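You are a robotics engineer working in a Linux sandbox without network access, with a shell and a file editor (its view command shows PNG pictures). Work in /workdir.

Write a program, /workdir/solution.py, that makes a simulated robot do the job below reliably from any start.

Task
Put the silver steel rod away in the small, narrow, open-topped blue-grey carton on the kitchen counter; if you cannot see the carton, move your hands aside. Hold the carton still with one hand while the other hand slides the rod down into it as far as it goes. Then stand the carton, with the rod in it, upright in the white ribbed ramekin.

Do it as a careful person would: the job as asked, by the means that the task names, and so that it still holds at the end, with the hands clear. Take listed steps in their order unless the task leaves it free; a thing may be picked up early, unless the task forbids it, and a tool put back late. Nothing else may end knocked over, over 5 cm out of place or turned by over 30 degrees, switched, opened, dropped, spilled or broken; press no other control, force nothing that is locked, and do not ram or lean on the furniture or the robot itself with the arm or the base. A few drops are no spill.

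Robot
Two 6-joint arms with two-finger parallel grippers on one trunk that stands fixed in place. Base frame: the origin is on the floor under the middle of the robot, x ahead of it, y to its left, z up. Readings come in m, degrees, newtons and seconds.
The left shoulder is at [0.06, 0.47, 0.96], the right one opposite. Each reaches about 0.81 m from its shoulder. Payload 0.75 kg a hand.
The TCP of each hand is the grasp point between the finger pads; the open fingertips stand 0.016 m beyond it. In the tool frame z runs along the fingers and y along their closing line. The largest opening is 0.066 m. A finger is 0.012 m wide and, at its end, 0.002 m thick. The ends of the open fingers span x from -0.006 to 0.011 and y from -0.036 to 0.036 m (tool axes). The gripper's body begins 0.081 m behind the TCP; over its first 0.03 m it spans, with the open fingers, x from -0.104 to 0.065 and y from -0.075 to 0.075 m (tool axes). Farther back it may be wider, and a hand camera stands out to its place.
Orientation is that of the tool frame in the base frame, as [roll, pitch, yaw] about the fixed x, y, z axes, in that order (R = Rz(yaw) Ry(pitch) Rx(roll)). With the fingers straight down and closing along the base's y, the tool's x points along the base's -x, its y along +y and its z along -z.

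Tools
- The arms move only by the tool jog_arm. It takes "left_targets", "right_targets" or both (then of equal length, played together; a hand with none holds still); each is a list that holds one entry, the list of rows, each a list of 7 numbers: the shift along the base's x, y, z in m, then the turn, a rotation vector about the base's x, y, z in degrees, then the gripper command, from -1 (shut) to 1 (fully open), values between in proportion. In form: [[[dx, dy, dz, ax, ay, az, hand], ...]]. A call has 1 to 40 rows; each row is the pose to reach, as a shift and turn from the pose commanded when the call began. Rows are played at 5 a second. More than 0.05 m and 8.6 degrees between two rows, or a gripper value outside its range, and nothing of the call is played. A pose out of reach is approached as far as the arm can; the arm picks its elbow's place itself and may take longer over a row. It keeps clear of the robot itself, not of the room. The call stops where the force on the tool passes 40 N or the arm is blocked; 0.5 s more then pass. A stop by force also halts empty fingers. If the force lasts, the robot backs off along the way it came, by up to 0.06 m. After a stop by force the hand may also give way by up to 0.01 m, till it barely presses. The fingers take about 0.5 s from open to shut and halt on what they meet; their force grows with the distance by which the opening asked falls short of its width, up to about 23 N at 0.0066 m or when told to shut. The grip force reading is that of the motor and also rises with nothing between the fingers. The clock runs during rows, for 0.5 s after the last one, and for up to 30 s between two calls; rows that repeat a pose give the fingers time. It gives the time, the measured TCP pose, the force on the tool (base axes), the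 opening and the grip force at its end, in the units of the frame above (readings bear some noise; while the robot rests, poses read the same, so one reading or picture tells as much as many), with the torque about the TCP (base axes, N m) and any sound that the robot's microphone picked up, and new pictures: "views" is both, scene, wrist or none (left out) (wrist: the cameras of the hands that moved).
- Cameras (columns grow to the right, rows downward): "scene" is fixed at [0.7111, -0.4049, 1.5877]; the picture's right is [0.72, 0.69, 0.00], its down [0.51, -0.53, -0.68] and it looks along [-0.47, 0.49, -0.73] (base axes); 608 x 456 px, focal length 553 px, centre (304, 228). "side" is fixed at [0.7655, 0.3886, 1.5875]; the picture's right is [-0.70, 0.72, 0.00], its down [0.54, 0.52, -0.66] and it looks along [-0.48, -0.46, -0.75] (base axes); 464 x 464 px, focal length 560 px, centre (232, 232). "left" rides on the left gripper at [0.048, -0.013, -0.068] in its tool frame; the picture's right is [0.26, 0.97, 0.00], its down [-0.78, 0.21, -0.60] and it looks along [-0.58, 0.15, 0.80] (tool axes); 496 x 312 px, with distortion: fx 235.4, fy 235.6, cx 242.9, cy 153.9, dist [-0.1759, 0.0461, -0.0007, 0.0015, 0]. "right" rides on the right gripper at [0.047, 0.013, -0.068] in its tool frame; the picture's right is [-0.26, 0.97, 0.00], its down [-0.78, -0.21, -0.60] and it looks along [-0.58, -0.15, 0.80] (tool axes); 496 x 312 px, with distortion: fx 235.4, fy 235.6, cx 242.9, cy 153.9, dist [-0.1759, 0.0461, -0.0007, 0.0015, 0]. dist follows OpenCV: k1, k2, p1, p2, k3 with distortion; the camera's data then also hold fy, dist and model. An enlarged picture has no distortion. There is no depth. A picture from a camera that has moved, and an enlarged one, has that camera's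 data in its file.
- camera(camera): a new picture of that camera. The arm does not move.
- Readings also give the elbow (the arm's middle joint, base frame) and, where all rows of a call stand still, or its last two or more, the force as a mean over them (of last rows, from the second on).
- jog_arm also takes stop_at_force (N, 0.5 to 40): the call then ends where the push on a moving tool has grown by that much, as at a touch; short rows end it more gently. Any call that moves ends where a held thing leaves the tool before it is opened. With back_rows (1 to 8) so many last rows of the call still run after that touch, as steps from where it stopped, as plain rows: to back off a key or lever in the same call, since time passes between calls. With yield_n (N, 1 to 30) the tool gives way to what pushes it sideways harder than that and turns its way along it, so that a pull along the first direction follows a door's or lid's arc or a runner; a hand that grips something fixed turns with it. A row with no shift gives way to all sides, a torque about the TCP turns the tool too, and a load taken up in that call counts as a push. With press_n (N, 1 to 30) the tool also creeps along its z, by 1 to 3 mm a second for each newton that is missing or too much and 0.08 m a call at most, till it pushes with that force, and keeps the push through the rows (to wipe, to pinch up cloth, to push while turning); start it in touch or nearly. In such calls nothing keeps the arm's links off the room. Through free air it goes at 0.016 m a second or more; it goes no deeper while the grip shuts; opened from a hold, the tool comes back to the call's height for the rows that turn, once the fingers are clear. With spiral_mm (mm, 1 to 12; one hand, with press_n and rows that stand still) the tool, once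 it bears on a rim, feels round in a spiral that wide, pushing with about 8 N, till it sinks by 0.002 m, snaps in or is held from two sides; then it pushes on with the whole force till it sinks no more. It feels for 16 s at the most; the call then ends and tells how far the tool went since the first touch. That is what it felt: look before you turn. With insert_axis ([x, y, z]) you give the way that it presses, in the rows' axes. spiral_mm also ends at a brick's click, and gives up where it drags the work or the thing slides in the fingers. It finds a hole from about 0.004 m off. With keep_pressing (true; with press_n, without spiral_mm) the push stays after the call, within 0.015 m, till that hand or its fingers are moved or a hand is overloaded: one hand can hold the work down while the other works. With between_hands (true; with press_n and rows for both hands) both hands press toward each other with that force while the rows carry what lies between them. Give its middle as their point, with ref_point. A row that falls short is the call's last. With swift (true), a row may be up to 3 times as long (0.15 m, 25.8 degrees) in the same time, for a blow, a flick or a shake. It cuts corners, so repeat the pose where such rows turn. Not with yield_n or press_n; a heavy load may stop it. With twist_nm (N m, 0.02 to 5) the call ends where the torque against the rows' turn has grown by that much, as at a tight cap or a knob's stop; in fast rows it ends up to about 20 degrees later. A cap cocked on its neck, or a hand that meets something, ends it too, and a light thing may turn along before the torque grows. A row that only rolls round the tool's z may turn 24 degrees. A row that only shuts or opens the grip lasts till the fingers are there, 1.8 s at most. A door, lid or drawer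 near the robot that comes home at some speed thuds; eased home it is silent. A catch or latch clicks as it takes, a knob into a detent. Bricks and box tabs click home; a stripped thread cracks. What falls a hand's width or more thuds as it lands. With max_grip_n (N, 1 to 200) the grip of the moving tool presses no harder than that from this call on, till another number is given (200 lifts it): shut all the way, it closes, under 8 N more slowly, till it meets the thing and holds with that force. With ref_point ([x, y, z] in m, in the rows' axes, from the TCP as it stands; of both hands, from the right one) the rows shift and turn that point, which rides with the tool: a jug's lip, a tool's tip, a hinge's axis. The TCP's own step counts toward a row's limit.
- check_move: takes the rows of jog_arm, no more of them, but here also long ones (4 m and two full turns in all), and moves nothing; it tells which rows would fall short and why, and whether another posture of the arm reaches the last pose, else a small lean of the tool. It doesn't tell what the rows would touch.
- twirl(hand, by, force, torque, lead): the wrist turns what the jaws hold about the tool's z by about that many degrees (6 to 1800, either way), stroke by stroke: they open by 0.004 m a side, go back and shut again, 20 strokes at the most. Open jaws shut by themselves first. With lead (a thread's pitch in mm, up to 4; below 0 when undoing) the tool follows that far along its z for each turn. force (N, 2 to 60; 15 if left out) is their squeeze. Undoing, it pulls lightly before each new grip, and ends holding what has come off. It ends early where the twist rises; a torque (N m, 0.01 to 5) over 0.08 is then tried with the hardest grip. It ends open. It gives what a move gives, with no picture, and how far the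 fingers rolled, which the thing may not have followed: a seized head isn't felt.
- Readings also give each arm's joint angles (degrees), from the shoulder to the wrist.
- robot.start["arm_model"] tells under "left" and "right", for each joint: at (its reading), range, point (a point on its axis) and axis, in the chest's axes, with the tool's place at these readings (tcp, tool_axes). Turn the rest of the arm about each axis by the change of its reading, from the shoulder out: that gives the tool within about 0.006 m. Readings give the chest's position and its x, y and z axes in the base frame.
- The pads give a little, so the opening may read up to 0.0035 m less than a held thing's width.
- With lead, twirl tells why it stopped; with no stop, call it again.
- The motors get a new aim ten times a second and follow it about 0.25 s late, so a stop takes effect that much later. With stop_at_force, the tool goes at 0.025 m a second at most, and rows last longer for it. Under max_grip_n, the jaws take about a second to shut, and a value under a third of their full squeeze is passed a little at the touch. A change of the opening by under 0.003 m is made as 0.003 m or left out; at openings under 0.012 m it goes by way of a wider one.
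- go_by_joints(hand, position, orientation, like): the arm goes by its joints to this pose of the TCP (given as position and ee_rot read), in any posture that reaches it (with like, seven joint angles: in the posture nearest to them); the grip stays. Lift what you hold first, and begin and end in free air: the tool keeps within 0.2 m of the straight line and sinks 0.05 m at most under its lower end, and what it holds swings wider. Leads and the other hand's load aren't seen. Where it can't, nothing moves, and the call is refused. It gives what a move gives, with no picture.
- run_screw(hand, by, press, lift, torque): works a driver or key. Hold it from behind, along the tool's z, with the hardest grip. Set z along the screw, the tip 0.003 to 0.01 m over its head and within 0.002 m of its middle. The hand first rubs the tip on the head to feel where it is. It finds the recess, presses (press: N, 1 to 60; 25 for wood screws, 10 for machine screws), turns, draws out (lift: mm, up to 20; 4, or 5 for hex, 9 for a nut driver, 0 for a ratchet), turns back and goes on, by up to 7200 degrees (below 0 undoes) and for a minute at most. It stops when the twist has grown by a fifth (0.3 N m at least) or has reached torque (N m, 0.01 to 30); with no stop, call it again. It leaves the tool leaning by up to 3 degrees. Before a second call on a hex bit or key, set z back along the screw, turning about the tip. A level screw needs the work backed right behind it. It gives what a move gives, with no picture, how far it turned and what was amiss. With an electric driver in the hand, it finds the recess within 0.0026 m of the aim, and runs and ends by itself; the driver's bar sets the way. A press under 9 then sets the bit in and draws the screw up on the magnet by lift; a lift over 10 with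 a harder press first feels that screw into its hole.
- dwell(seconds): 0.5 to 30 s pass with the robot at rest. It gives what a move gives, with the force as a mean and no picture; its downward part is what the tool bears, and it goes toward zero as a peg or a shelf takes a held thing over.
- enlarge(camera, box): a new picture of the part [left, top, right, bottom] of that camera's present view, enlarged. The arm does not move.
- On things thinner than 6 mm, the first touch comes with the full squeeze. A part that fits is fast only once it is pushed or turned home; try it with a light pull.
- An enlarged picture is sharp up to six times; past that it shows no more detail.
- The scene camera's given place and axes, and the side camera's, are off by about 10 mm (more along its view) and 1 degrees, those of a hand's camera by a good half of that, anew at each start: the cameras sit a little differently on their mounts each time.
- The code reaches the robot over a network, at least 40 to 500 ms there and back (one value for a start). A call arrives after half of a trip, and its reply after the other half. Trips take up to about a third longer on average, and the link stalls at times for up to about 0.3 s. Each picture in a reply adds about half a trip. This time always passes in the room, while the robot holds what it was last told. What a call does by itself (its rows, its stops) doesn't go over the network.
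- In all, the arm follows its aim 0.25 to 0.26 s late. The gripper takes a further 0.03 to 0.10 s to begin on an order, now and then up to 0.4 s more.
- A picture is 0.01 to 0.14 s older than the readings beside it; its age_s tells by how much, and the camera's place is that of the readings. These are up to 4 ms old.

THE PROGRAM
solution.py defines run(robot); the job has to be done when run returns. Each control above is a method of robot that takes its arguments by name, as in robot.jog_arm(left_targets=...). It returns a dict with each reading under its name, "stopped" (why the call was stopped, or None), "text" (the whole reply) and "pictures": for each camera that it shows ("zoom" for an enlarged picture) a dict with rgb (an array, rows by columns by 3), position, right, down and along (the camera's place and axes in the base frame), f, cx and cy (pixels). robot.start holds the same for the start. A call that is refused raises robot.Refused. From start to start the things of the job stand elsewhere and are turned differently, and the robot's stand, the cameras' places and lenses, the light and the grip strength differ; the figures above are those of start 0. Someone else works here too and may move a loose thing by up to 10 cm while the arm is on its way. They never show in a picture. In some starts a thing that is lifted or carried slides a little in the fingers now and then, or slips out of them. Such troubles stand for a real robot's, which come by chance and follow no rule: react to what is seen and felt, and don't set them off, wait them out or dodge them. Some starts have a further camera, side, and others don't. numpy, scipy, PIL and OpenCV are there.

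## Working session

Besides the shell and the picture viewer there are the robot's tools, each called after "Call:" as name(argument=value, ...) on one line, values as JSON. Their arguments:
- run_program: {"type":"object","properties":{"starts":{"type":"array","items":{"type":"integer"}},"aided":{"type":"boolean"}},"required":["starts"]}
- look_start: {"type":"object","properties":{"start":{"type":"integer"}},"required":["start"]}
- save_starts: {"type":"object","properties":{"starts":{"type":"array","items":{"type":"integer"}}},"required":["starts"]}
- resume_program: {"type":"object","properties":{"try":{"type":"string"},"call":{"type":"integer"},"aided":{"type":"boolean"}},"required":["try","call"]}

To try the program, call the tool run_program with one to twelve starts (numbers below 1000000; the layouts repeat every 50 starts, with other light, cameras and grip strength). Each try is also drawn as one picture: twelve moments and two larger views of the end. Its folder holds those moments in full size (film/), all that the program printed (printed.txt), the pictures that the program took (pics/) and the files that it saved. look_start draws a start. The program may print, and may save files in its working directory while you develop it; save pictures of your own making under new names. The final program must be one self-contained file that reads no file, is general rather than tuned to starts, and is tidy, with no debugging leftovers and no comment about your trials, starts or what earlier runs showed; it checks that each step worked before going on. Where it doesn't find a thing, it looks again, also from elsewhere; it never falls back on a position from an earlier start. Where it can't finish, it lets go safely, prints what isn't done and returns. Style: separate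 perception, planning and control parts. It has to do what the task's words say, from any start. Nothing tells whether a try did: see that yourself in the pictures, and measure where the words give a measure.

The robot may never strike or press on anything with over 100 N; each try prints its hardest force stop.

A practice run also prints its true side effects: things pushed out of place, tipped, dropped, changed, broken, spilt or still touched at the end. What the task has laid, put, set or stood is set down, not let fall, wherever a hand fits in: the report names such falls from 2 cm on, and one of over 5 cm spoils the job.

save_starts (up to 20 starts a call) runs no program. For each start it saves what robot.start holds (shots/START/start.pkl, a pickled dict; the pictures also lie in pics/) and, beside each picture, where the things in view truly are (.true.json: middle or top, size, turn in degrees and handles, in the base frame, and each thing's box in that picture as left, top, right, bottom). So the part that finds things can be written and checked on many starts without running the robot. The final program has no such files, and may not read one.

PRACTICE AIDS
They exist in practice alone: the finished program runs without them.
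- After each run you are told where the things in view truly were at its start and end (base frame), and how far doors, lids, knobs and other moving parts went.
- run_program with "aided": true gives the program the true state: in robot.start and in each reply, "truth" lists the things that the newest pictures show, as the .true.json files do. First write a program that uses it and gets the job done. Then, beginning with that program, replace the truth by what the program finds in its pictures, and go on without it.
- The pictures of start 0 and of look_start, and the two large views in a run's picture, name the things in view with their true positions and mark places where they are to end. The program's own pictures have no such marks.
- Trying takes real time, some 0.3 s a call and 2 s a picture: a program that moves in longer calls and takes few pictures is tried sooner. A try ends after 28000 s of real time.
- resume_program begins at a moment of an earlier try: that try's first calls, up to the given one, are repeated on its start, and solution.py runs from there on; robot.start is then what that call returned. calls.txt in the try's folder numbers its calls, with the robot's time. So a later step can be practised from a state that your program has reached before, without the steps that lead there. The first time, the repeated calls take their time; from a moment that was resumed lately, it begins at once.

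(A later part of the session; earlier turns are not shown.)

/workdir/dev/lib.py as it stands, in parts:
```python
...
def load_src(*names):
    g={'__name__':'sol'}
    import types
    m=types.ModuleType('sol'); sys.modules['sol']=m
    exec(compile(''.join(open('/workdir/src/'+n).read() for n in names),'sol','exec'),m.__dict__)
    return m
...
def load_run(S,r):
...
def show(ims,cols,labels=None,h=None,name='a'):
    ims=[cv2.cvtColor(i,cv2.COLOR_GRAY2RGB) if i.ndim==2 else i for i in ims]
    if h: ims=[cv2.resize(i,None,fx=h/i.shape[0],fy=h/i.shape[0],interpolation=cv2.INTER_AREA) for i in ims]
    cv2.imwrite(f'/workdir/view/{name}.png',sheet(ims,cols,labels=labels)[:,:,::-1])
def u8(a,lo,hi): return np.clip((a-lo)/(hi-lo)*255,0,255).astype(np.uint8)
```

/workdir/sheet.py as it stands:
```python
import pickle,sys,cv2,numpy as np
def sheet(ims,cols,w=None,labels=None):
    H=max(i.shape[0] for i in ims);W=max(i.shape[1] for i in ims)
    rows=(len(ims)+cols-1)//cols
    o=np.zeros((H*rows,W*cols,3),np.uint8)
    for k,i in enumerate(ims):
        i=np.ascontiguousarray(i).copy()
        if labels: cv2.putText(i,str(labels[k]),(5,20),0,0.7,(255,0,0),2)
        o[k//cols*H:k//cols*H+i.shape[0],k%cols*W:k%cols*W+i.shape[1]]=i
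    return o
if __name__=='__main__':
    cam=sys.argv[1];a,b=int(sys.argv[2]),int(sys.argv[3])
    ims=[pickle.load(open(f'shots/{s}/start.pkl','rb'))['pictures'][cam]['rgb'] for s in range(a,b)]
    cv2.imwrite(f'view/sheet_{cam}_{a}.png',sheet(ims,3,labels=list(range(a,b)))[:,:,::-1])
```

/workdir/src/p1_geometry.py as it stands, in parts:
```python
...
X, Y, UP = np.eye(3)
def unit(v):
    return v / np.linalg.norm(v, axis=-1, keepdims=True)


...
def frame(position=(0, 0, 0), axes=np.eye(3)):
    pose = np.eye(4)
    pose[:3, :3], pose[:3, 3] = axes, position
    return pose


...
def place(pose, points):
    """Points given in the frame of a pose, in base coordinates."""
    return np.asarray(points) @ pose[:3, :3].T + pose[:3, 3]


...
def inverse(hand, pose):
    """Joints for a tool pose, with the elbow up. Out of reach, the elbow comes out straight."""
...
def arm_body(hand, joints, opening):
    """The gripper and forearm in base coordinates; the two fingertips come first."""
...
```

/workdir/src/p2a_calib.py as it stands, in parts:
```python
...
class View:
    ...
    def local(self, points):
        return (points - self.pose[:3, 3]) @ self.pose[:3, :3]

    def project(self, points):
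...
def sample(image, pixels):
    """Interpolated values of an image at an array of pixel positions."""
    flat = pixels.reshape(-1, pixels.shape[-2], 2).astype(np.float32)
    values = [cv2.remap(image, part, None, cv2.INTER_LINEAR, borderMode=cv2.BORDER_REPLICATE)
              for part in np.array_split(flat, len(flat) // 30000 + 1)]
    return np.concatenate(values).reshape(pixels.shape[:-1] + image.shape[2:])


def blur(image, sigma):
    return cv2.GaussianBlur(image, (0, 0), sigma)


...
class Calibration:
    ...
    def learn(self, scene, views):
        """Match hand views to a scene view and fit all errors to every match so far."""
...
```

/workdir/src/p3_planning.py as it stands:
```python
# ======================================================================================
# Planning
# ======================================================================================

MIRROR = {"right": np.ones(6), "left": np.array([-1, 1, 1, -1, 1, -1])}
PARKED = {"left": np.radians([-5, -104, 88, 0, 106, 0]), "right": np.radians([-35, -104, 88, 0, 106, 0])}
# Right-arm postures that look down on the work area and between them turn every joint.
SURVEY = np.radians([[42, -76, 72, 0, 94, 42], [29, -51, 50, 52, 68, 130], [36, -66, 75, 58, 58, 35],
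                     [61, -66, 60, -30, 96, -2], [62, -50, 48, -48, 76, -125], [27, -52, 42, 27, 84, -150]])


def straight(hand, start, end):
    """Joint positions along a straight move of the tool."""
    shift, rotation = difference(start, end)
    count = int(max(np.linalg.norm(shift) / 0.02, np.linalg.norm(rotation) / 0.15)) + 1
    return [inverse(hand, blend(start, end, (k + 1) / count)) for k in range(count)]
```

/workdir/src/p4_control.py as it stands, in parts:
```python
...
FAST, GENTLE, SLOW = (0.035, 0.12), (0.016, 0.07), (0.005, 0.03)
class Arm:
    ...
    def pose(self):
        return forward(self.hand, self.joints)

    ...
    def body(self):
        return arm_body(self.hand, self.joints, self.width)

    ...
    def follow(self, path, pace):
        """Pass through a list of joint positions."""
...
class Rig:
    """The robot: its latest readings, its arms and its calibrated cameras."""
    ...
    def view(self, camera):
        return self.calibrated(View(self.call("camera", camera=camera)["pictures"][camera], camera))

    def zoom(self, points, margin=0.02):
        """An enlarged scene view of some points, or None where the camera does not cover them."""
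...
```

View /workdir/view/a.png

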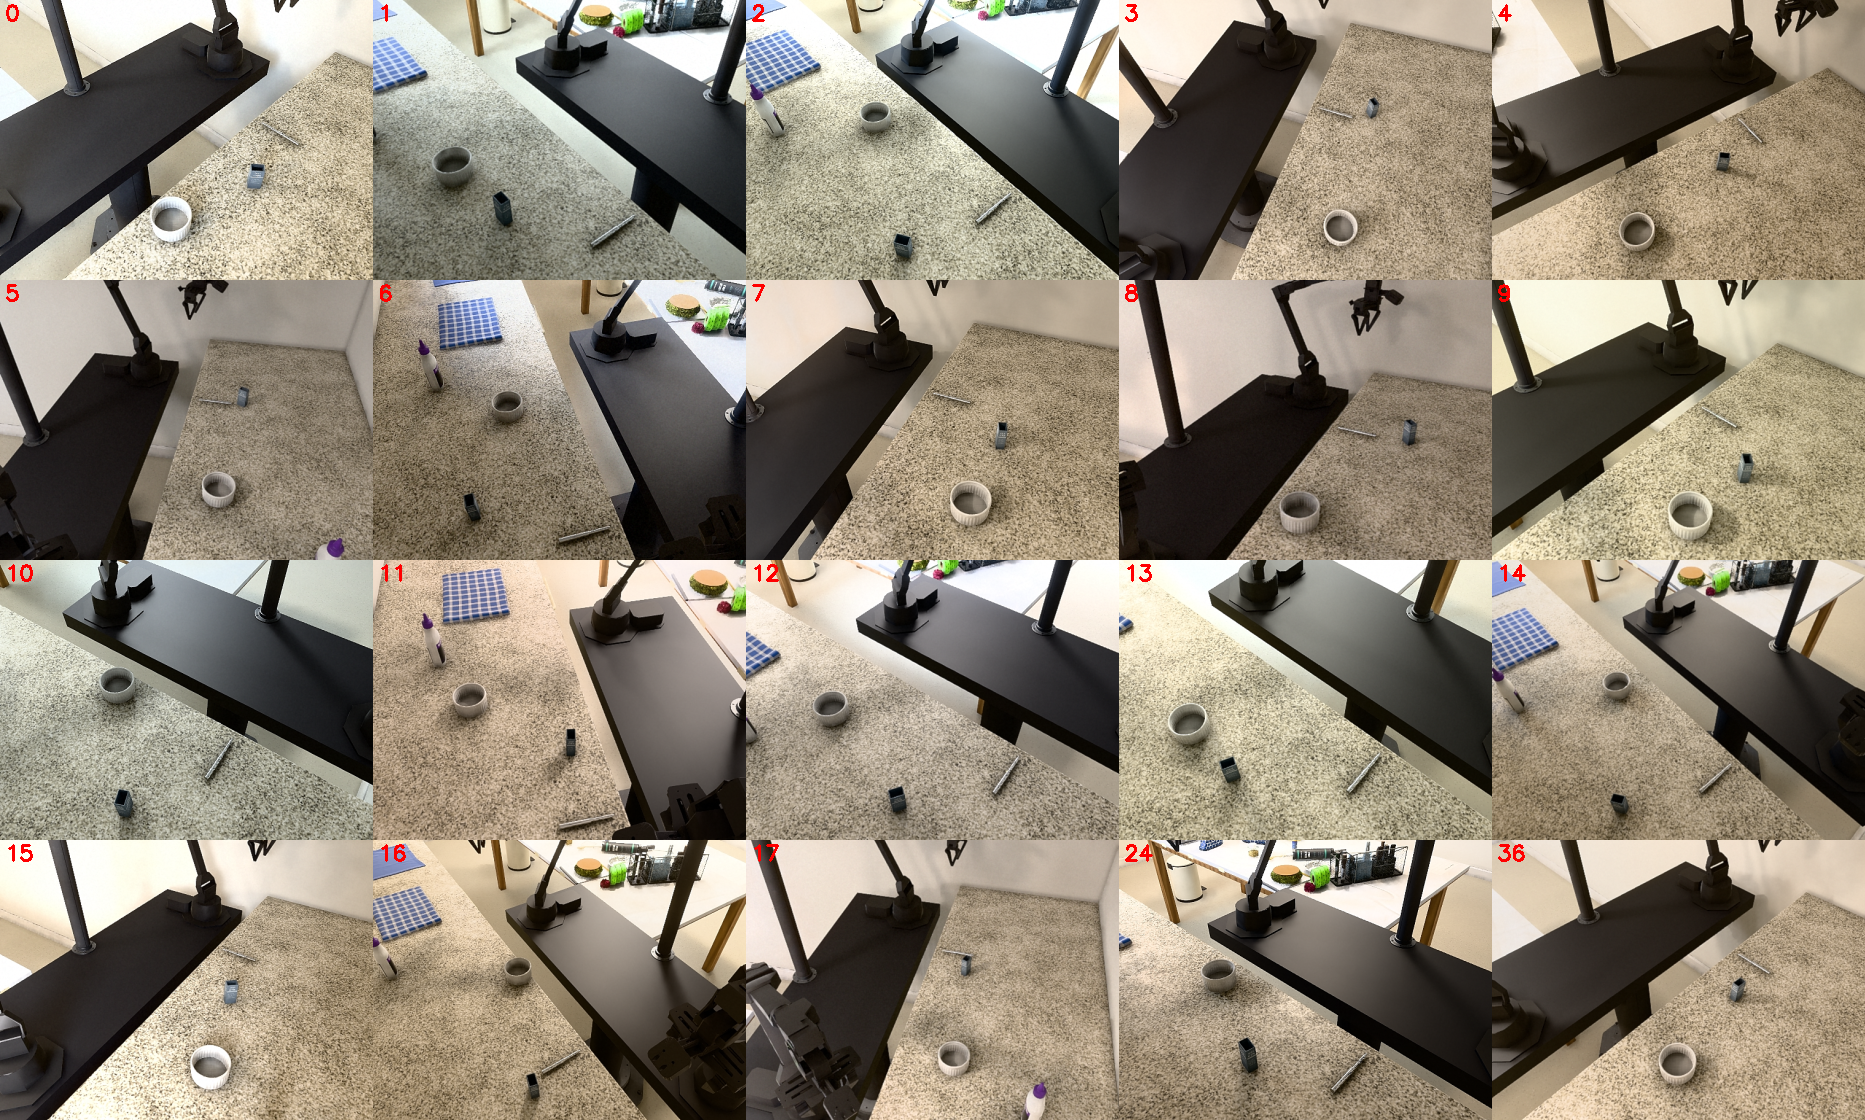

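View /workdir/view/b.png

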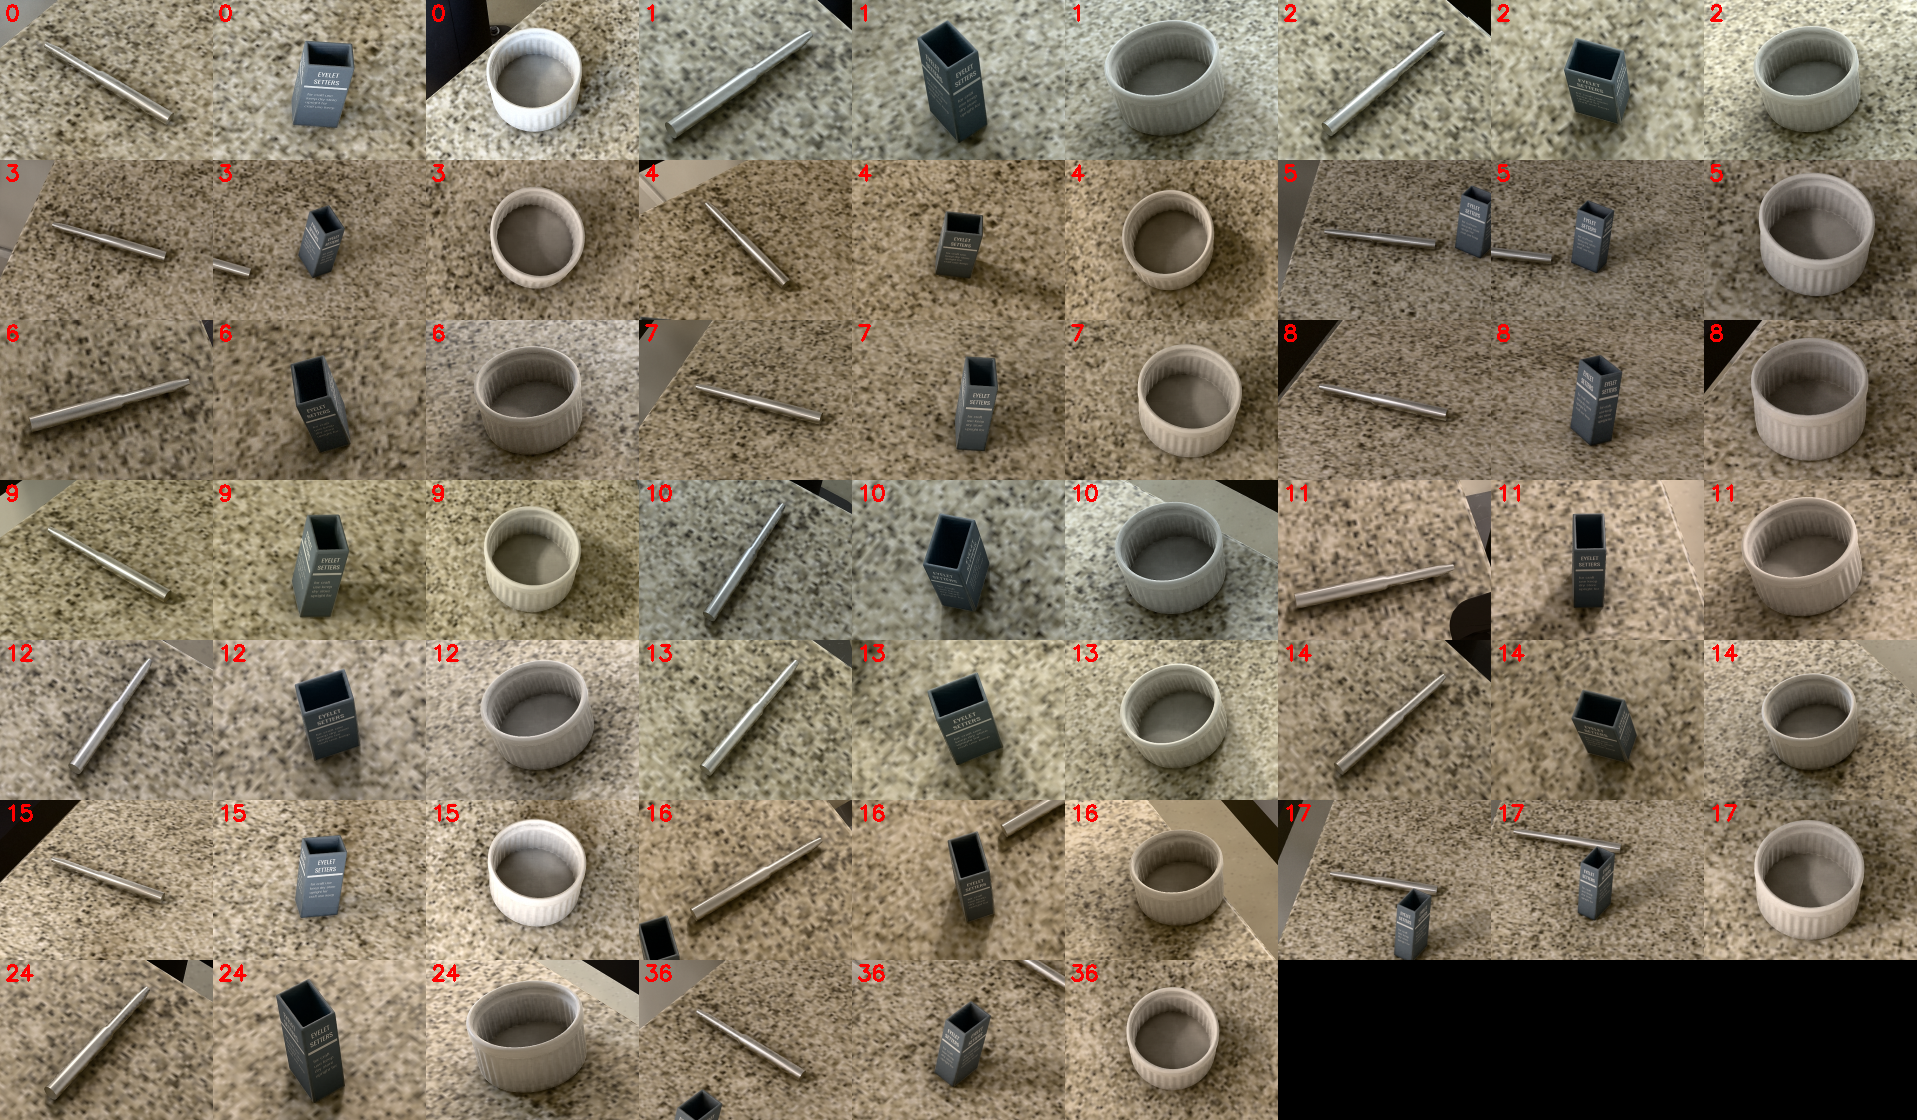

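```bash
cd /workdir; cat > dev/t13.py <<'EOF'
import sys; sys.path.insert(0,'dev')
from lib import *
S=load_src('p1_geometry.py','p2a_calib.py')
def feats(v):
    rgb=S.blur(v.rgb.astype(np.float32),0.8)
    g=np.sqrt(rgb.mean(2)+4)*16
    gx=cv2.Scharr(g,-1,1,0)/32; gy=cv2.Scharr(g,-1,0,1)/32
    n=gx*gx+gy*gy+1.2**2
    c,s=(gx*gx-gy*gy)/n,2*gx*gy/n
    c,s=S.blur(c,2),S.blur(s,2)
    hsv=np.dstack([(np.arctan2(s,c)%(2*np.pi))/(2*np.pi)*179,np.full_like(c,255),np.clip(np.hypot(c,s),0,1)**2*255]).astype(np.uint8)
    rgb=S.blur(v.rgb.astype(np.float32),1.2)
    ch=np.log((rgb[...,2]+10)/(rgb[...,0]+10))
    br=rgb.mean(2)>70
    ch-=np.median(ch[br])
    return cv2.cvtColor(hsv,cv2.COLOR_HSV2RGB),u8(ch,0,0.6)
ims=[]
for r,ks in (('007_start5',(0,13,14)),('010_start16',(14,)),('006_start24',(3,17,26,31,40,46))):
    L=load_run(S,'runs/'+r)
    for k in ks: v=L['V'][k]; ims+=[v.rgb,*feats(v)]
show(ims,6,h=230)
EOF
python dev/t13.py
```

```text
(no output)
```

View /workdir/view/a.png

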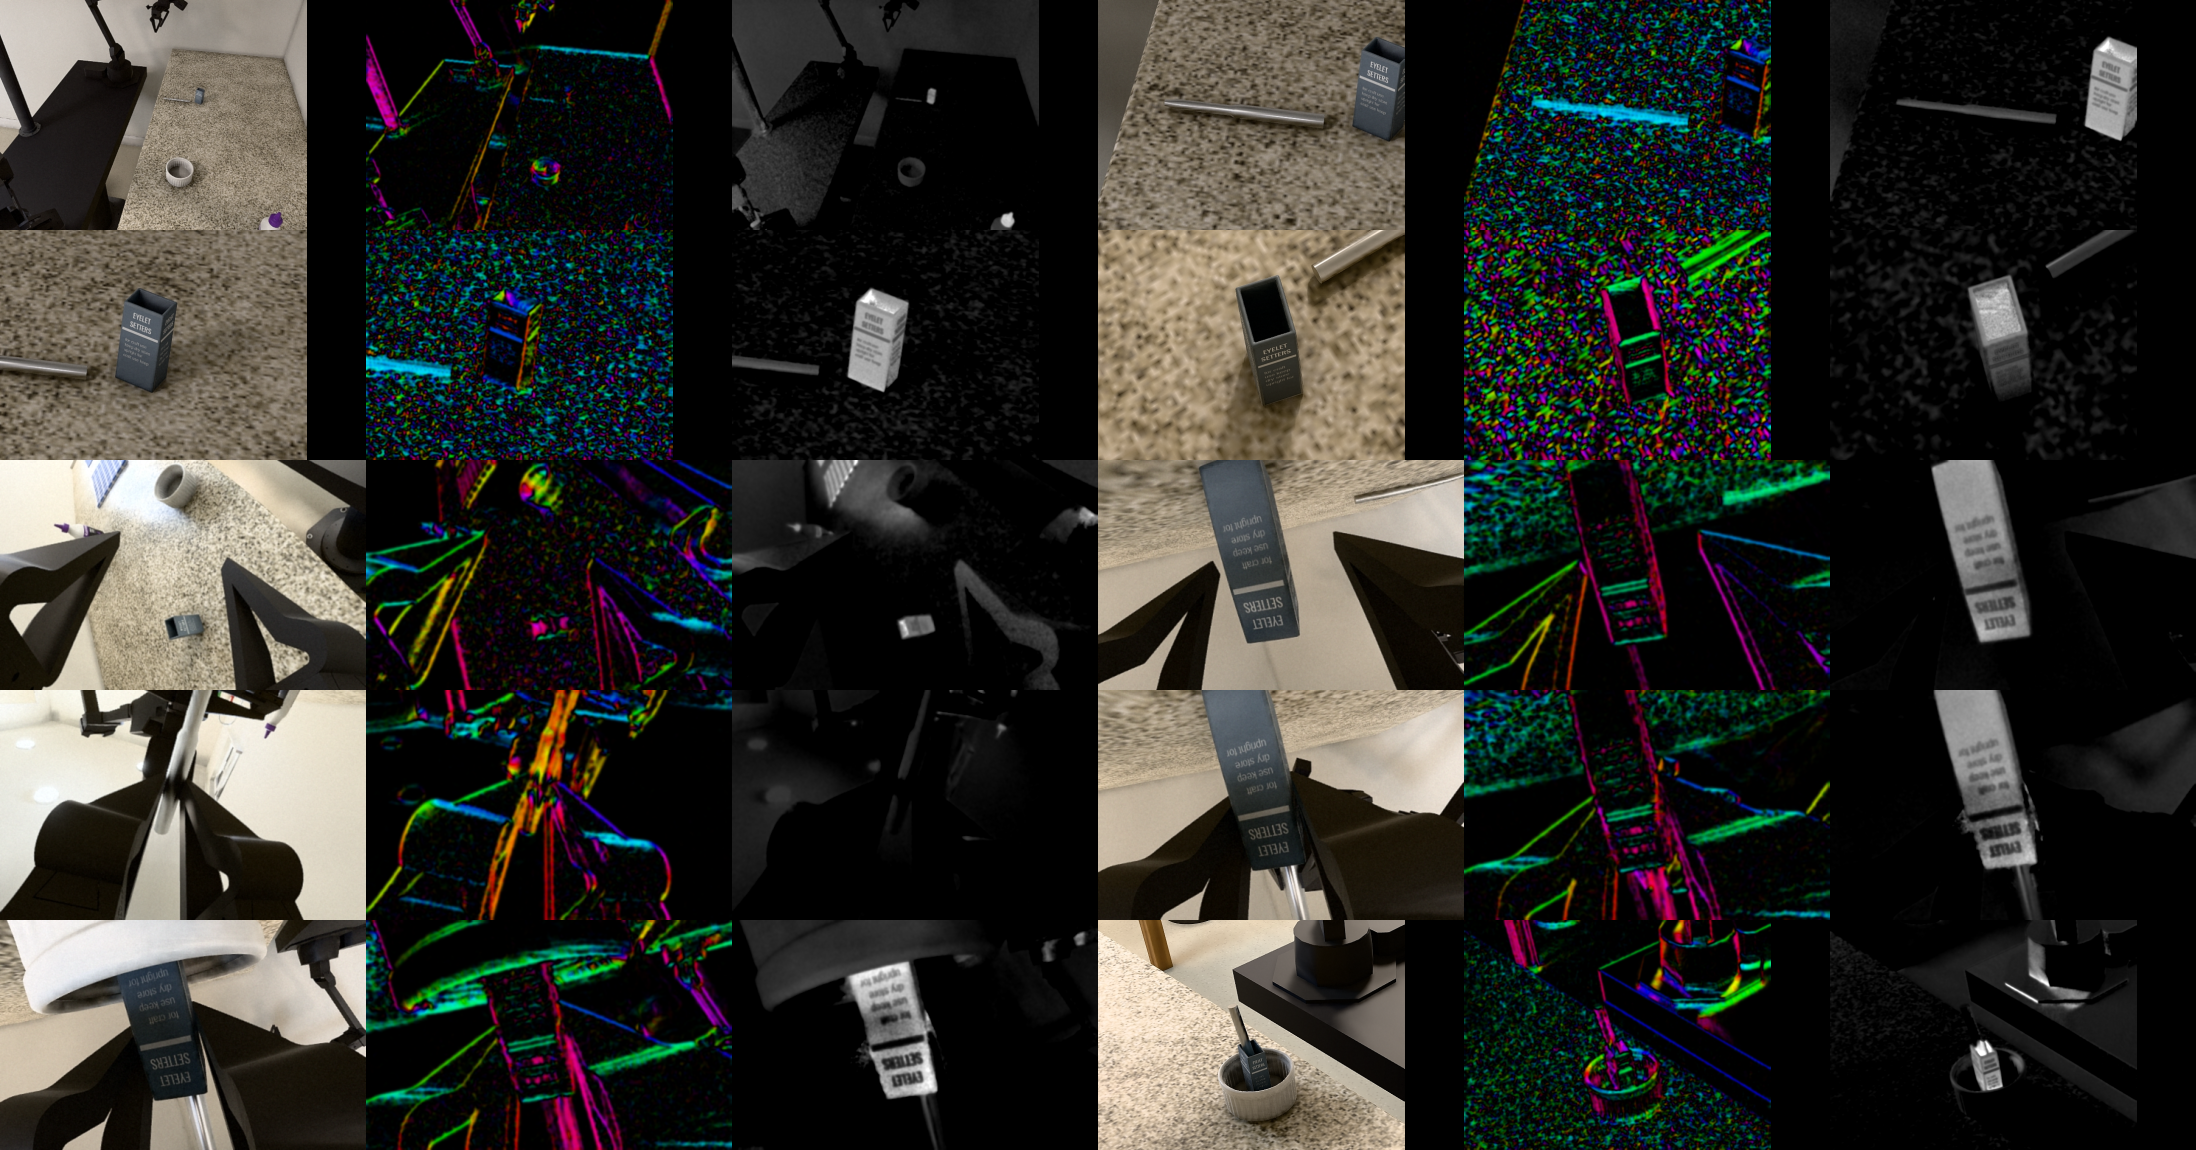

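```bash
cd /workdir; cat > dev/t14.py <<'EOF'
import sys; sys.path.insert(0,'dev')
from lib import *
S=load_src('p1_geometry.py','p2a_calib.py')
def front(v,body):
    h,w=v.rgb.shape[:2]
    px=np.stack(np.meshgrid(np.arange(0,w,2),np.arange(0,h,2)),-1)
    rays=v.rays(px); c=v.local(body[:,:3]); along=rays@c.T
    hit=((c**2).sum(1)-along**2<body[:,3]**2)&(along>0)
    return np.where(hit,along,np.inf).min(1).reshape(px.shape[:2])
L=load_run(S,'runs/006_start24'); ims=[]
for k in (1,7,17,18,20,22,24,25,28,33,19,34):
    v=L['V'][k]
    B=[]
    for h in S.HANDS:
        b=S.arm_body(h,S.inverse(h,v.tools[h]),v.widths[h]); B.append(b[:12] if h==v.name else b)
    f=front(v,np.vstack(B)); m=cv2.resize(np.isfinite(f).astype(np.uint8),v.rgb.shape[1::-1])
    im=(255*(v.rgb/255)**0.6).astype(np.uint8); cs,_=cv2.findContours(m,cv2.RETR_LIST,cv2.CHAIN_APPROX_NONE); cv2.drawContours(im,cs,-1,(0,255,0),1); ims.append(im)
show(ims,4,h=312)
EOF
python dev/t14.py
```

```text
(no output)
```

View /workdir/view/a.png

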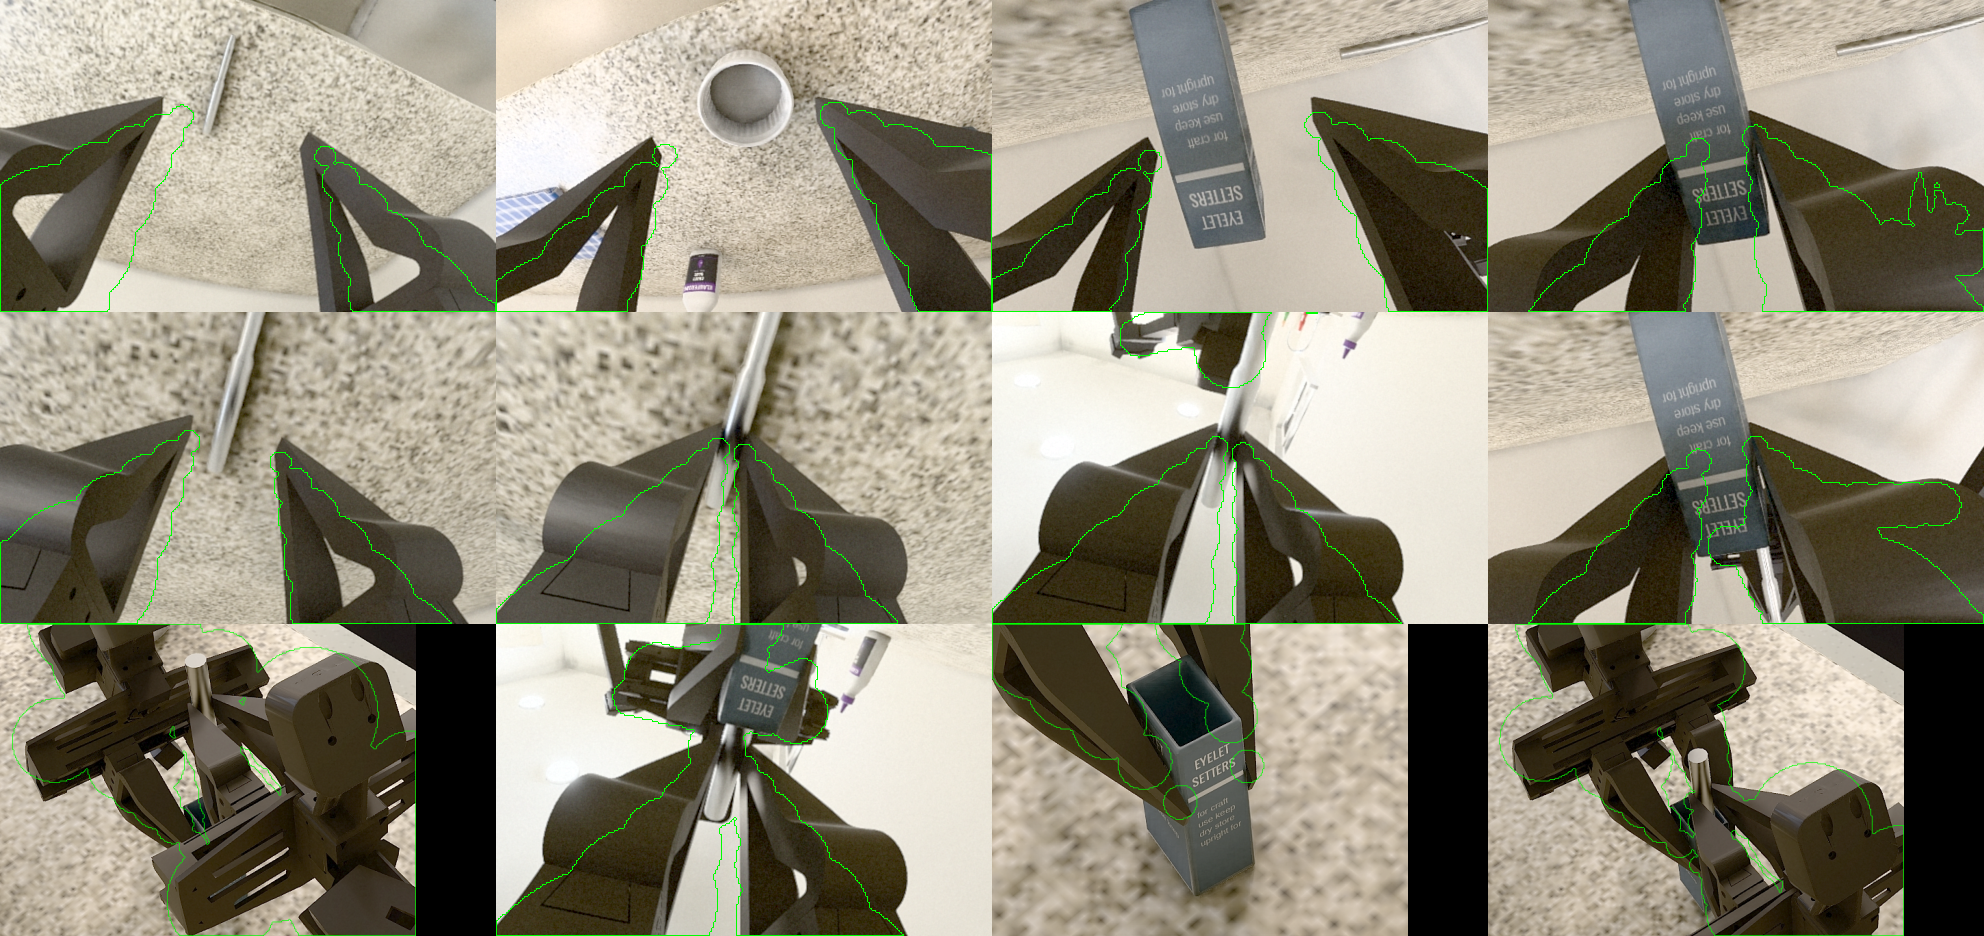

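```bash
cd /workdir; cat > dev/task_c.py <<'EOF'


def run(robot):
    rig = Rig(robot); L, R = rig.arms['left'], rig.arms['right']
    for a in (L, R): a.follow([PARKED[a.hand]], FAST)
    scene = rig.view('scene'); views = []
    for q in SURVEY * MIRROR['left']:
        L.follow([q], FAST); views.append(rig.view('left'))
    rig.calibration.learn(scene, views)
    p = np.array([0.42, 0.15, 1.03]); e = unit(scene.pose[:3, 3] - p)
    L.follow([SURVEY[0] * MIRROR['left']], FAST)
    for axis in (0, 1):
        best = None
        for sgn in (1, -1):
            for ang in range(0, 360, 5):
                u = unit(np.cross(e, UP)); w = np.cross(e, u); z = np.cos(np.radians(ang)) * u + np.sin(np.radians(ang)) * w
                A = np.column_stack([sgn * e, np.cross(z, sgn * e), z]) if axis == 0 else np.column_stack([np.cross(sgn * e, z), sgn * e, z])
                q = inverse('left', frame(p, A)); d = np.degrees(q)
                if z[2] < -0.2 and d[2] > 30 and 25 < d[4] < 110 and abs(d[3]) < 110 and abs(d[5]) < 150:
                    c = abs(d[3]) + abs(d[5]) * .3
                    if best is None or c < best[0]: best = (c, q)
        L.follow([best[1]], FAST)
        rig.zoom(place(L.pose, [[0, 0, 0.016], [0, 0, -0.2]]), 0.06); rig.zoom(place(L.pose, [[0, 0, 0.016], [0, 0, -0.08]]), 0.03)
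        L.follow([SURVEY[0] * MIRROR['left']], FAST)
EOF
cat src/p1_geometry.py src/p2a_calib.py src/p3_planning.py src/p4_control.py dev/task_c.py dev/devlog.py > solution.py
```

```text
(no output)
```

Call:
run_program(starts=[15])

```text
start 15: the program ran to its end; ended at 69 s after 25 calls; force stops 0; side effects: none; picture: runs/011_start15/film.png
truly, at the start (base frame, m): eyelet setter middle [0.34, 0.2, 0.895], turned -90.0 degrees; open eyelet setter carton middle [0.41, -0.013, 0.925], turned -140.0 degrees; eyelet setters carton top [0.41, -0.013, 0.894], turned -140.0 degrees; ramekin middle [0.477, -0.251, 0.913], turned -63.0 degrees
truly, at the end (base frame, m): eyelet setter middle [0.34, 0.2, 0.895], turned -90.0 degrees; open eyelet setter carton middle [0.41, -0.013, 0.925], turned -140.0 degrees; eyelet setters carton top [0.41, -0.013, 0.894], turned -140.0 degrees; ramekin middle [0.477, -0.251, 0.913], turned -63.0 degrees; tea towel middle [0.518, -0.75, 0.893], its own corners [[0.404, -0.917, 0.891], [0.409, -0.915, 0.893], [0.408, -0.909, 0.894], [0.408, -0.904, 0.896]], 27% lying open
```

```bash
cd /workdir; cat > dev/t15.py <<'EOF'
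import sys; sys.path.insert(0,'dev')
from lib import *
S=load_src('p1_geometry.py','p2a_calib.py')
L=load_run(S,'runs/011_start15'); ims=[]
for k,ax,off in ((7,1,0),(9,0,0.033),(9,0,0)):
    v=L['V'][k]; T=v.tools['left']; e=np.linalg.solve(T,v.pose)[:3,3]; print(e)
    a,z=np.meshgrid(np.arange(-0.12,0.12,0.0004),np.arange(0.03,-0.23,-0.0004))
    P=np.zeros(a.shape+(3,)); P[...,ax]=a; P[...,2]=z; P[...,1-ax]=off*np.sign(e[1-ax])
    im=(255*(S.sample(v.rgb,v.project(S.place(T,P)))/255)**0.55).astype(np.uint8)
    for g in np.arange(-0.12,0.12,0.02):
        x=int((g+0.12)/0.0004); cv2.line(im,(x,0),(x,999),(255,255,0) if abs(g)<1e-6 else (0,160,255),1); cv2.putText(im,'%d'%round(g*1000),(x,640),0,0.4,(255,0,0),1)
    for g in np.arange(0.02,-0.23,-0.02):
        y=int((0.03-g)/0.0004); cv2.line(im,(0,y),(999,y),(255,255,0) if abs(g)<1e-6 else (0,160,255),1); cv2.putText(im,'%d'%round(g*1000),(0,y),0,0.4,(255,0,0),1)
    ims.append(im)
show(ims,3)
EOF
python dev/t15.py
```

```text
[-0.941 -0.002 -0.006]
[ 0.001 -0.94  -0.003]
[ 0.001 -0.94  -0.003]
```

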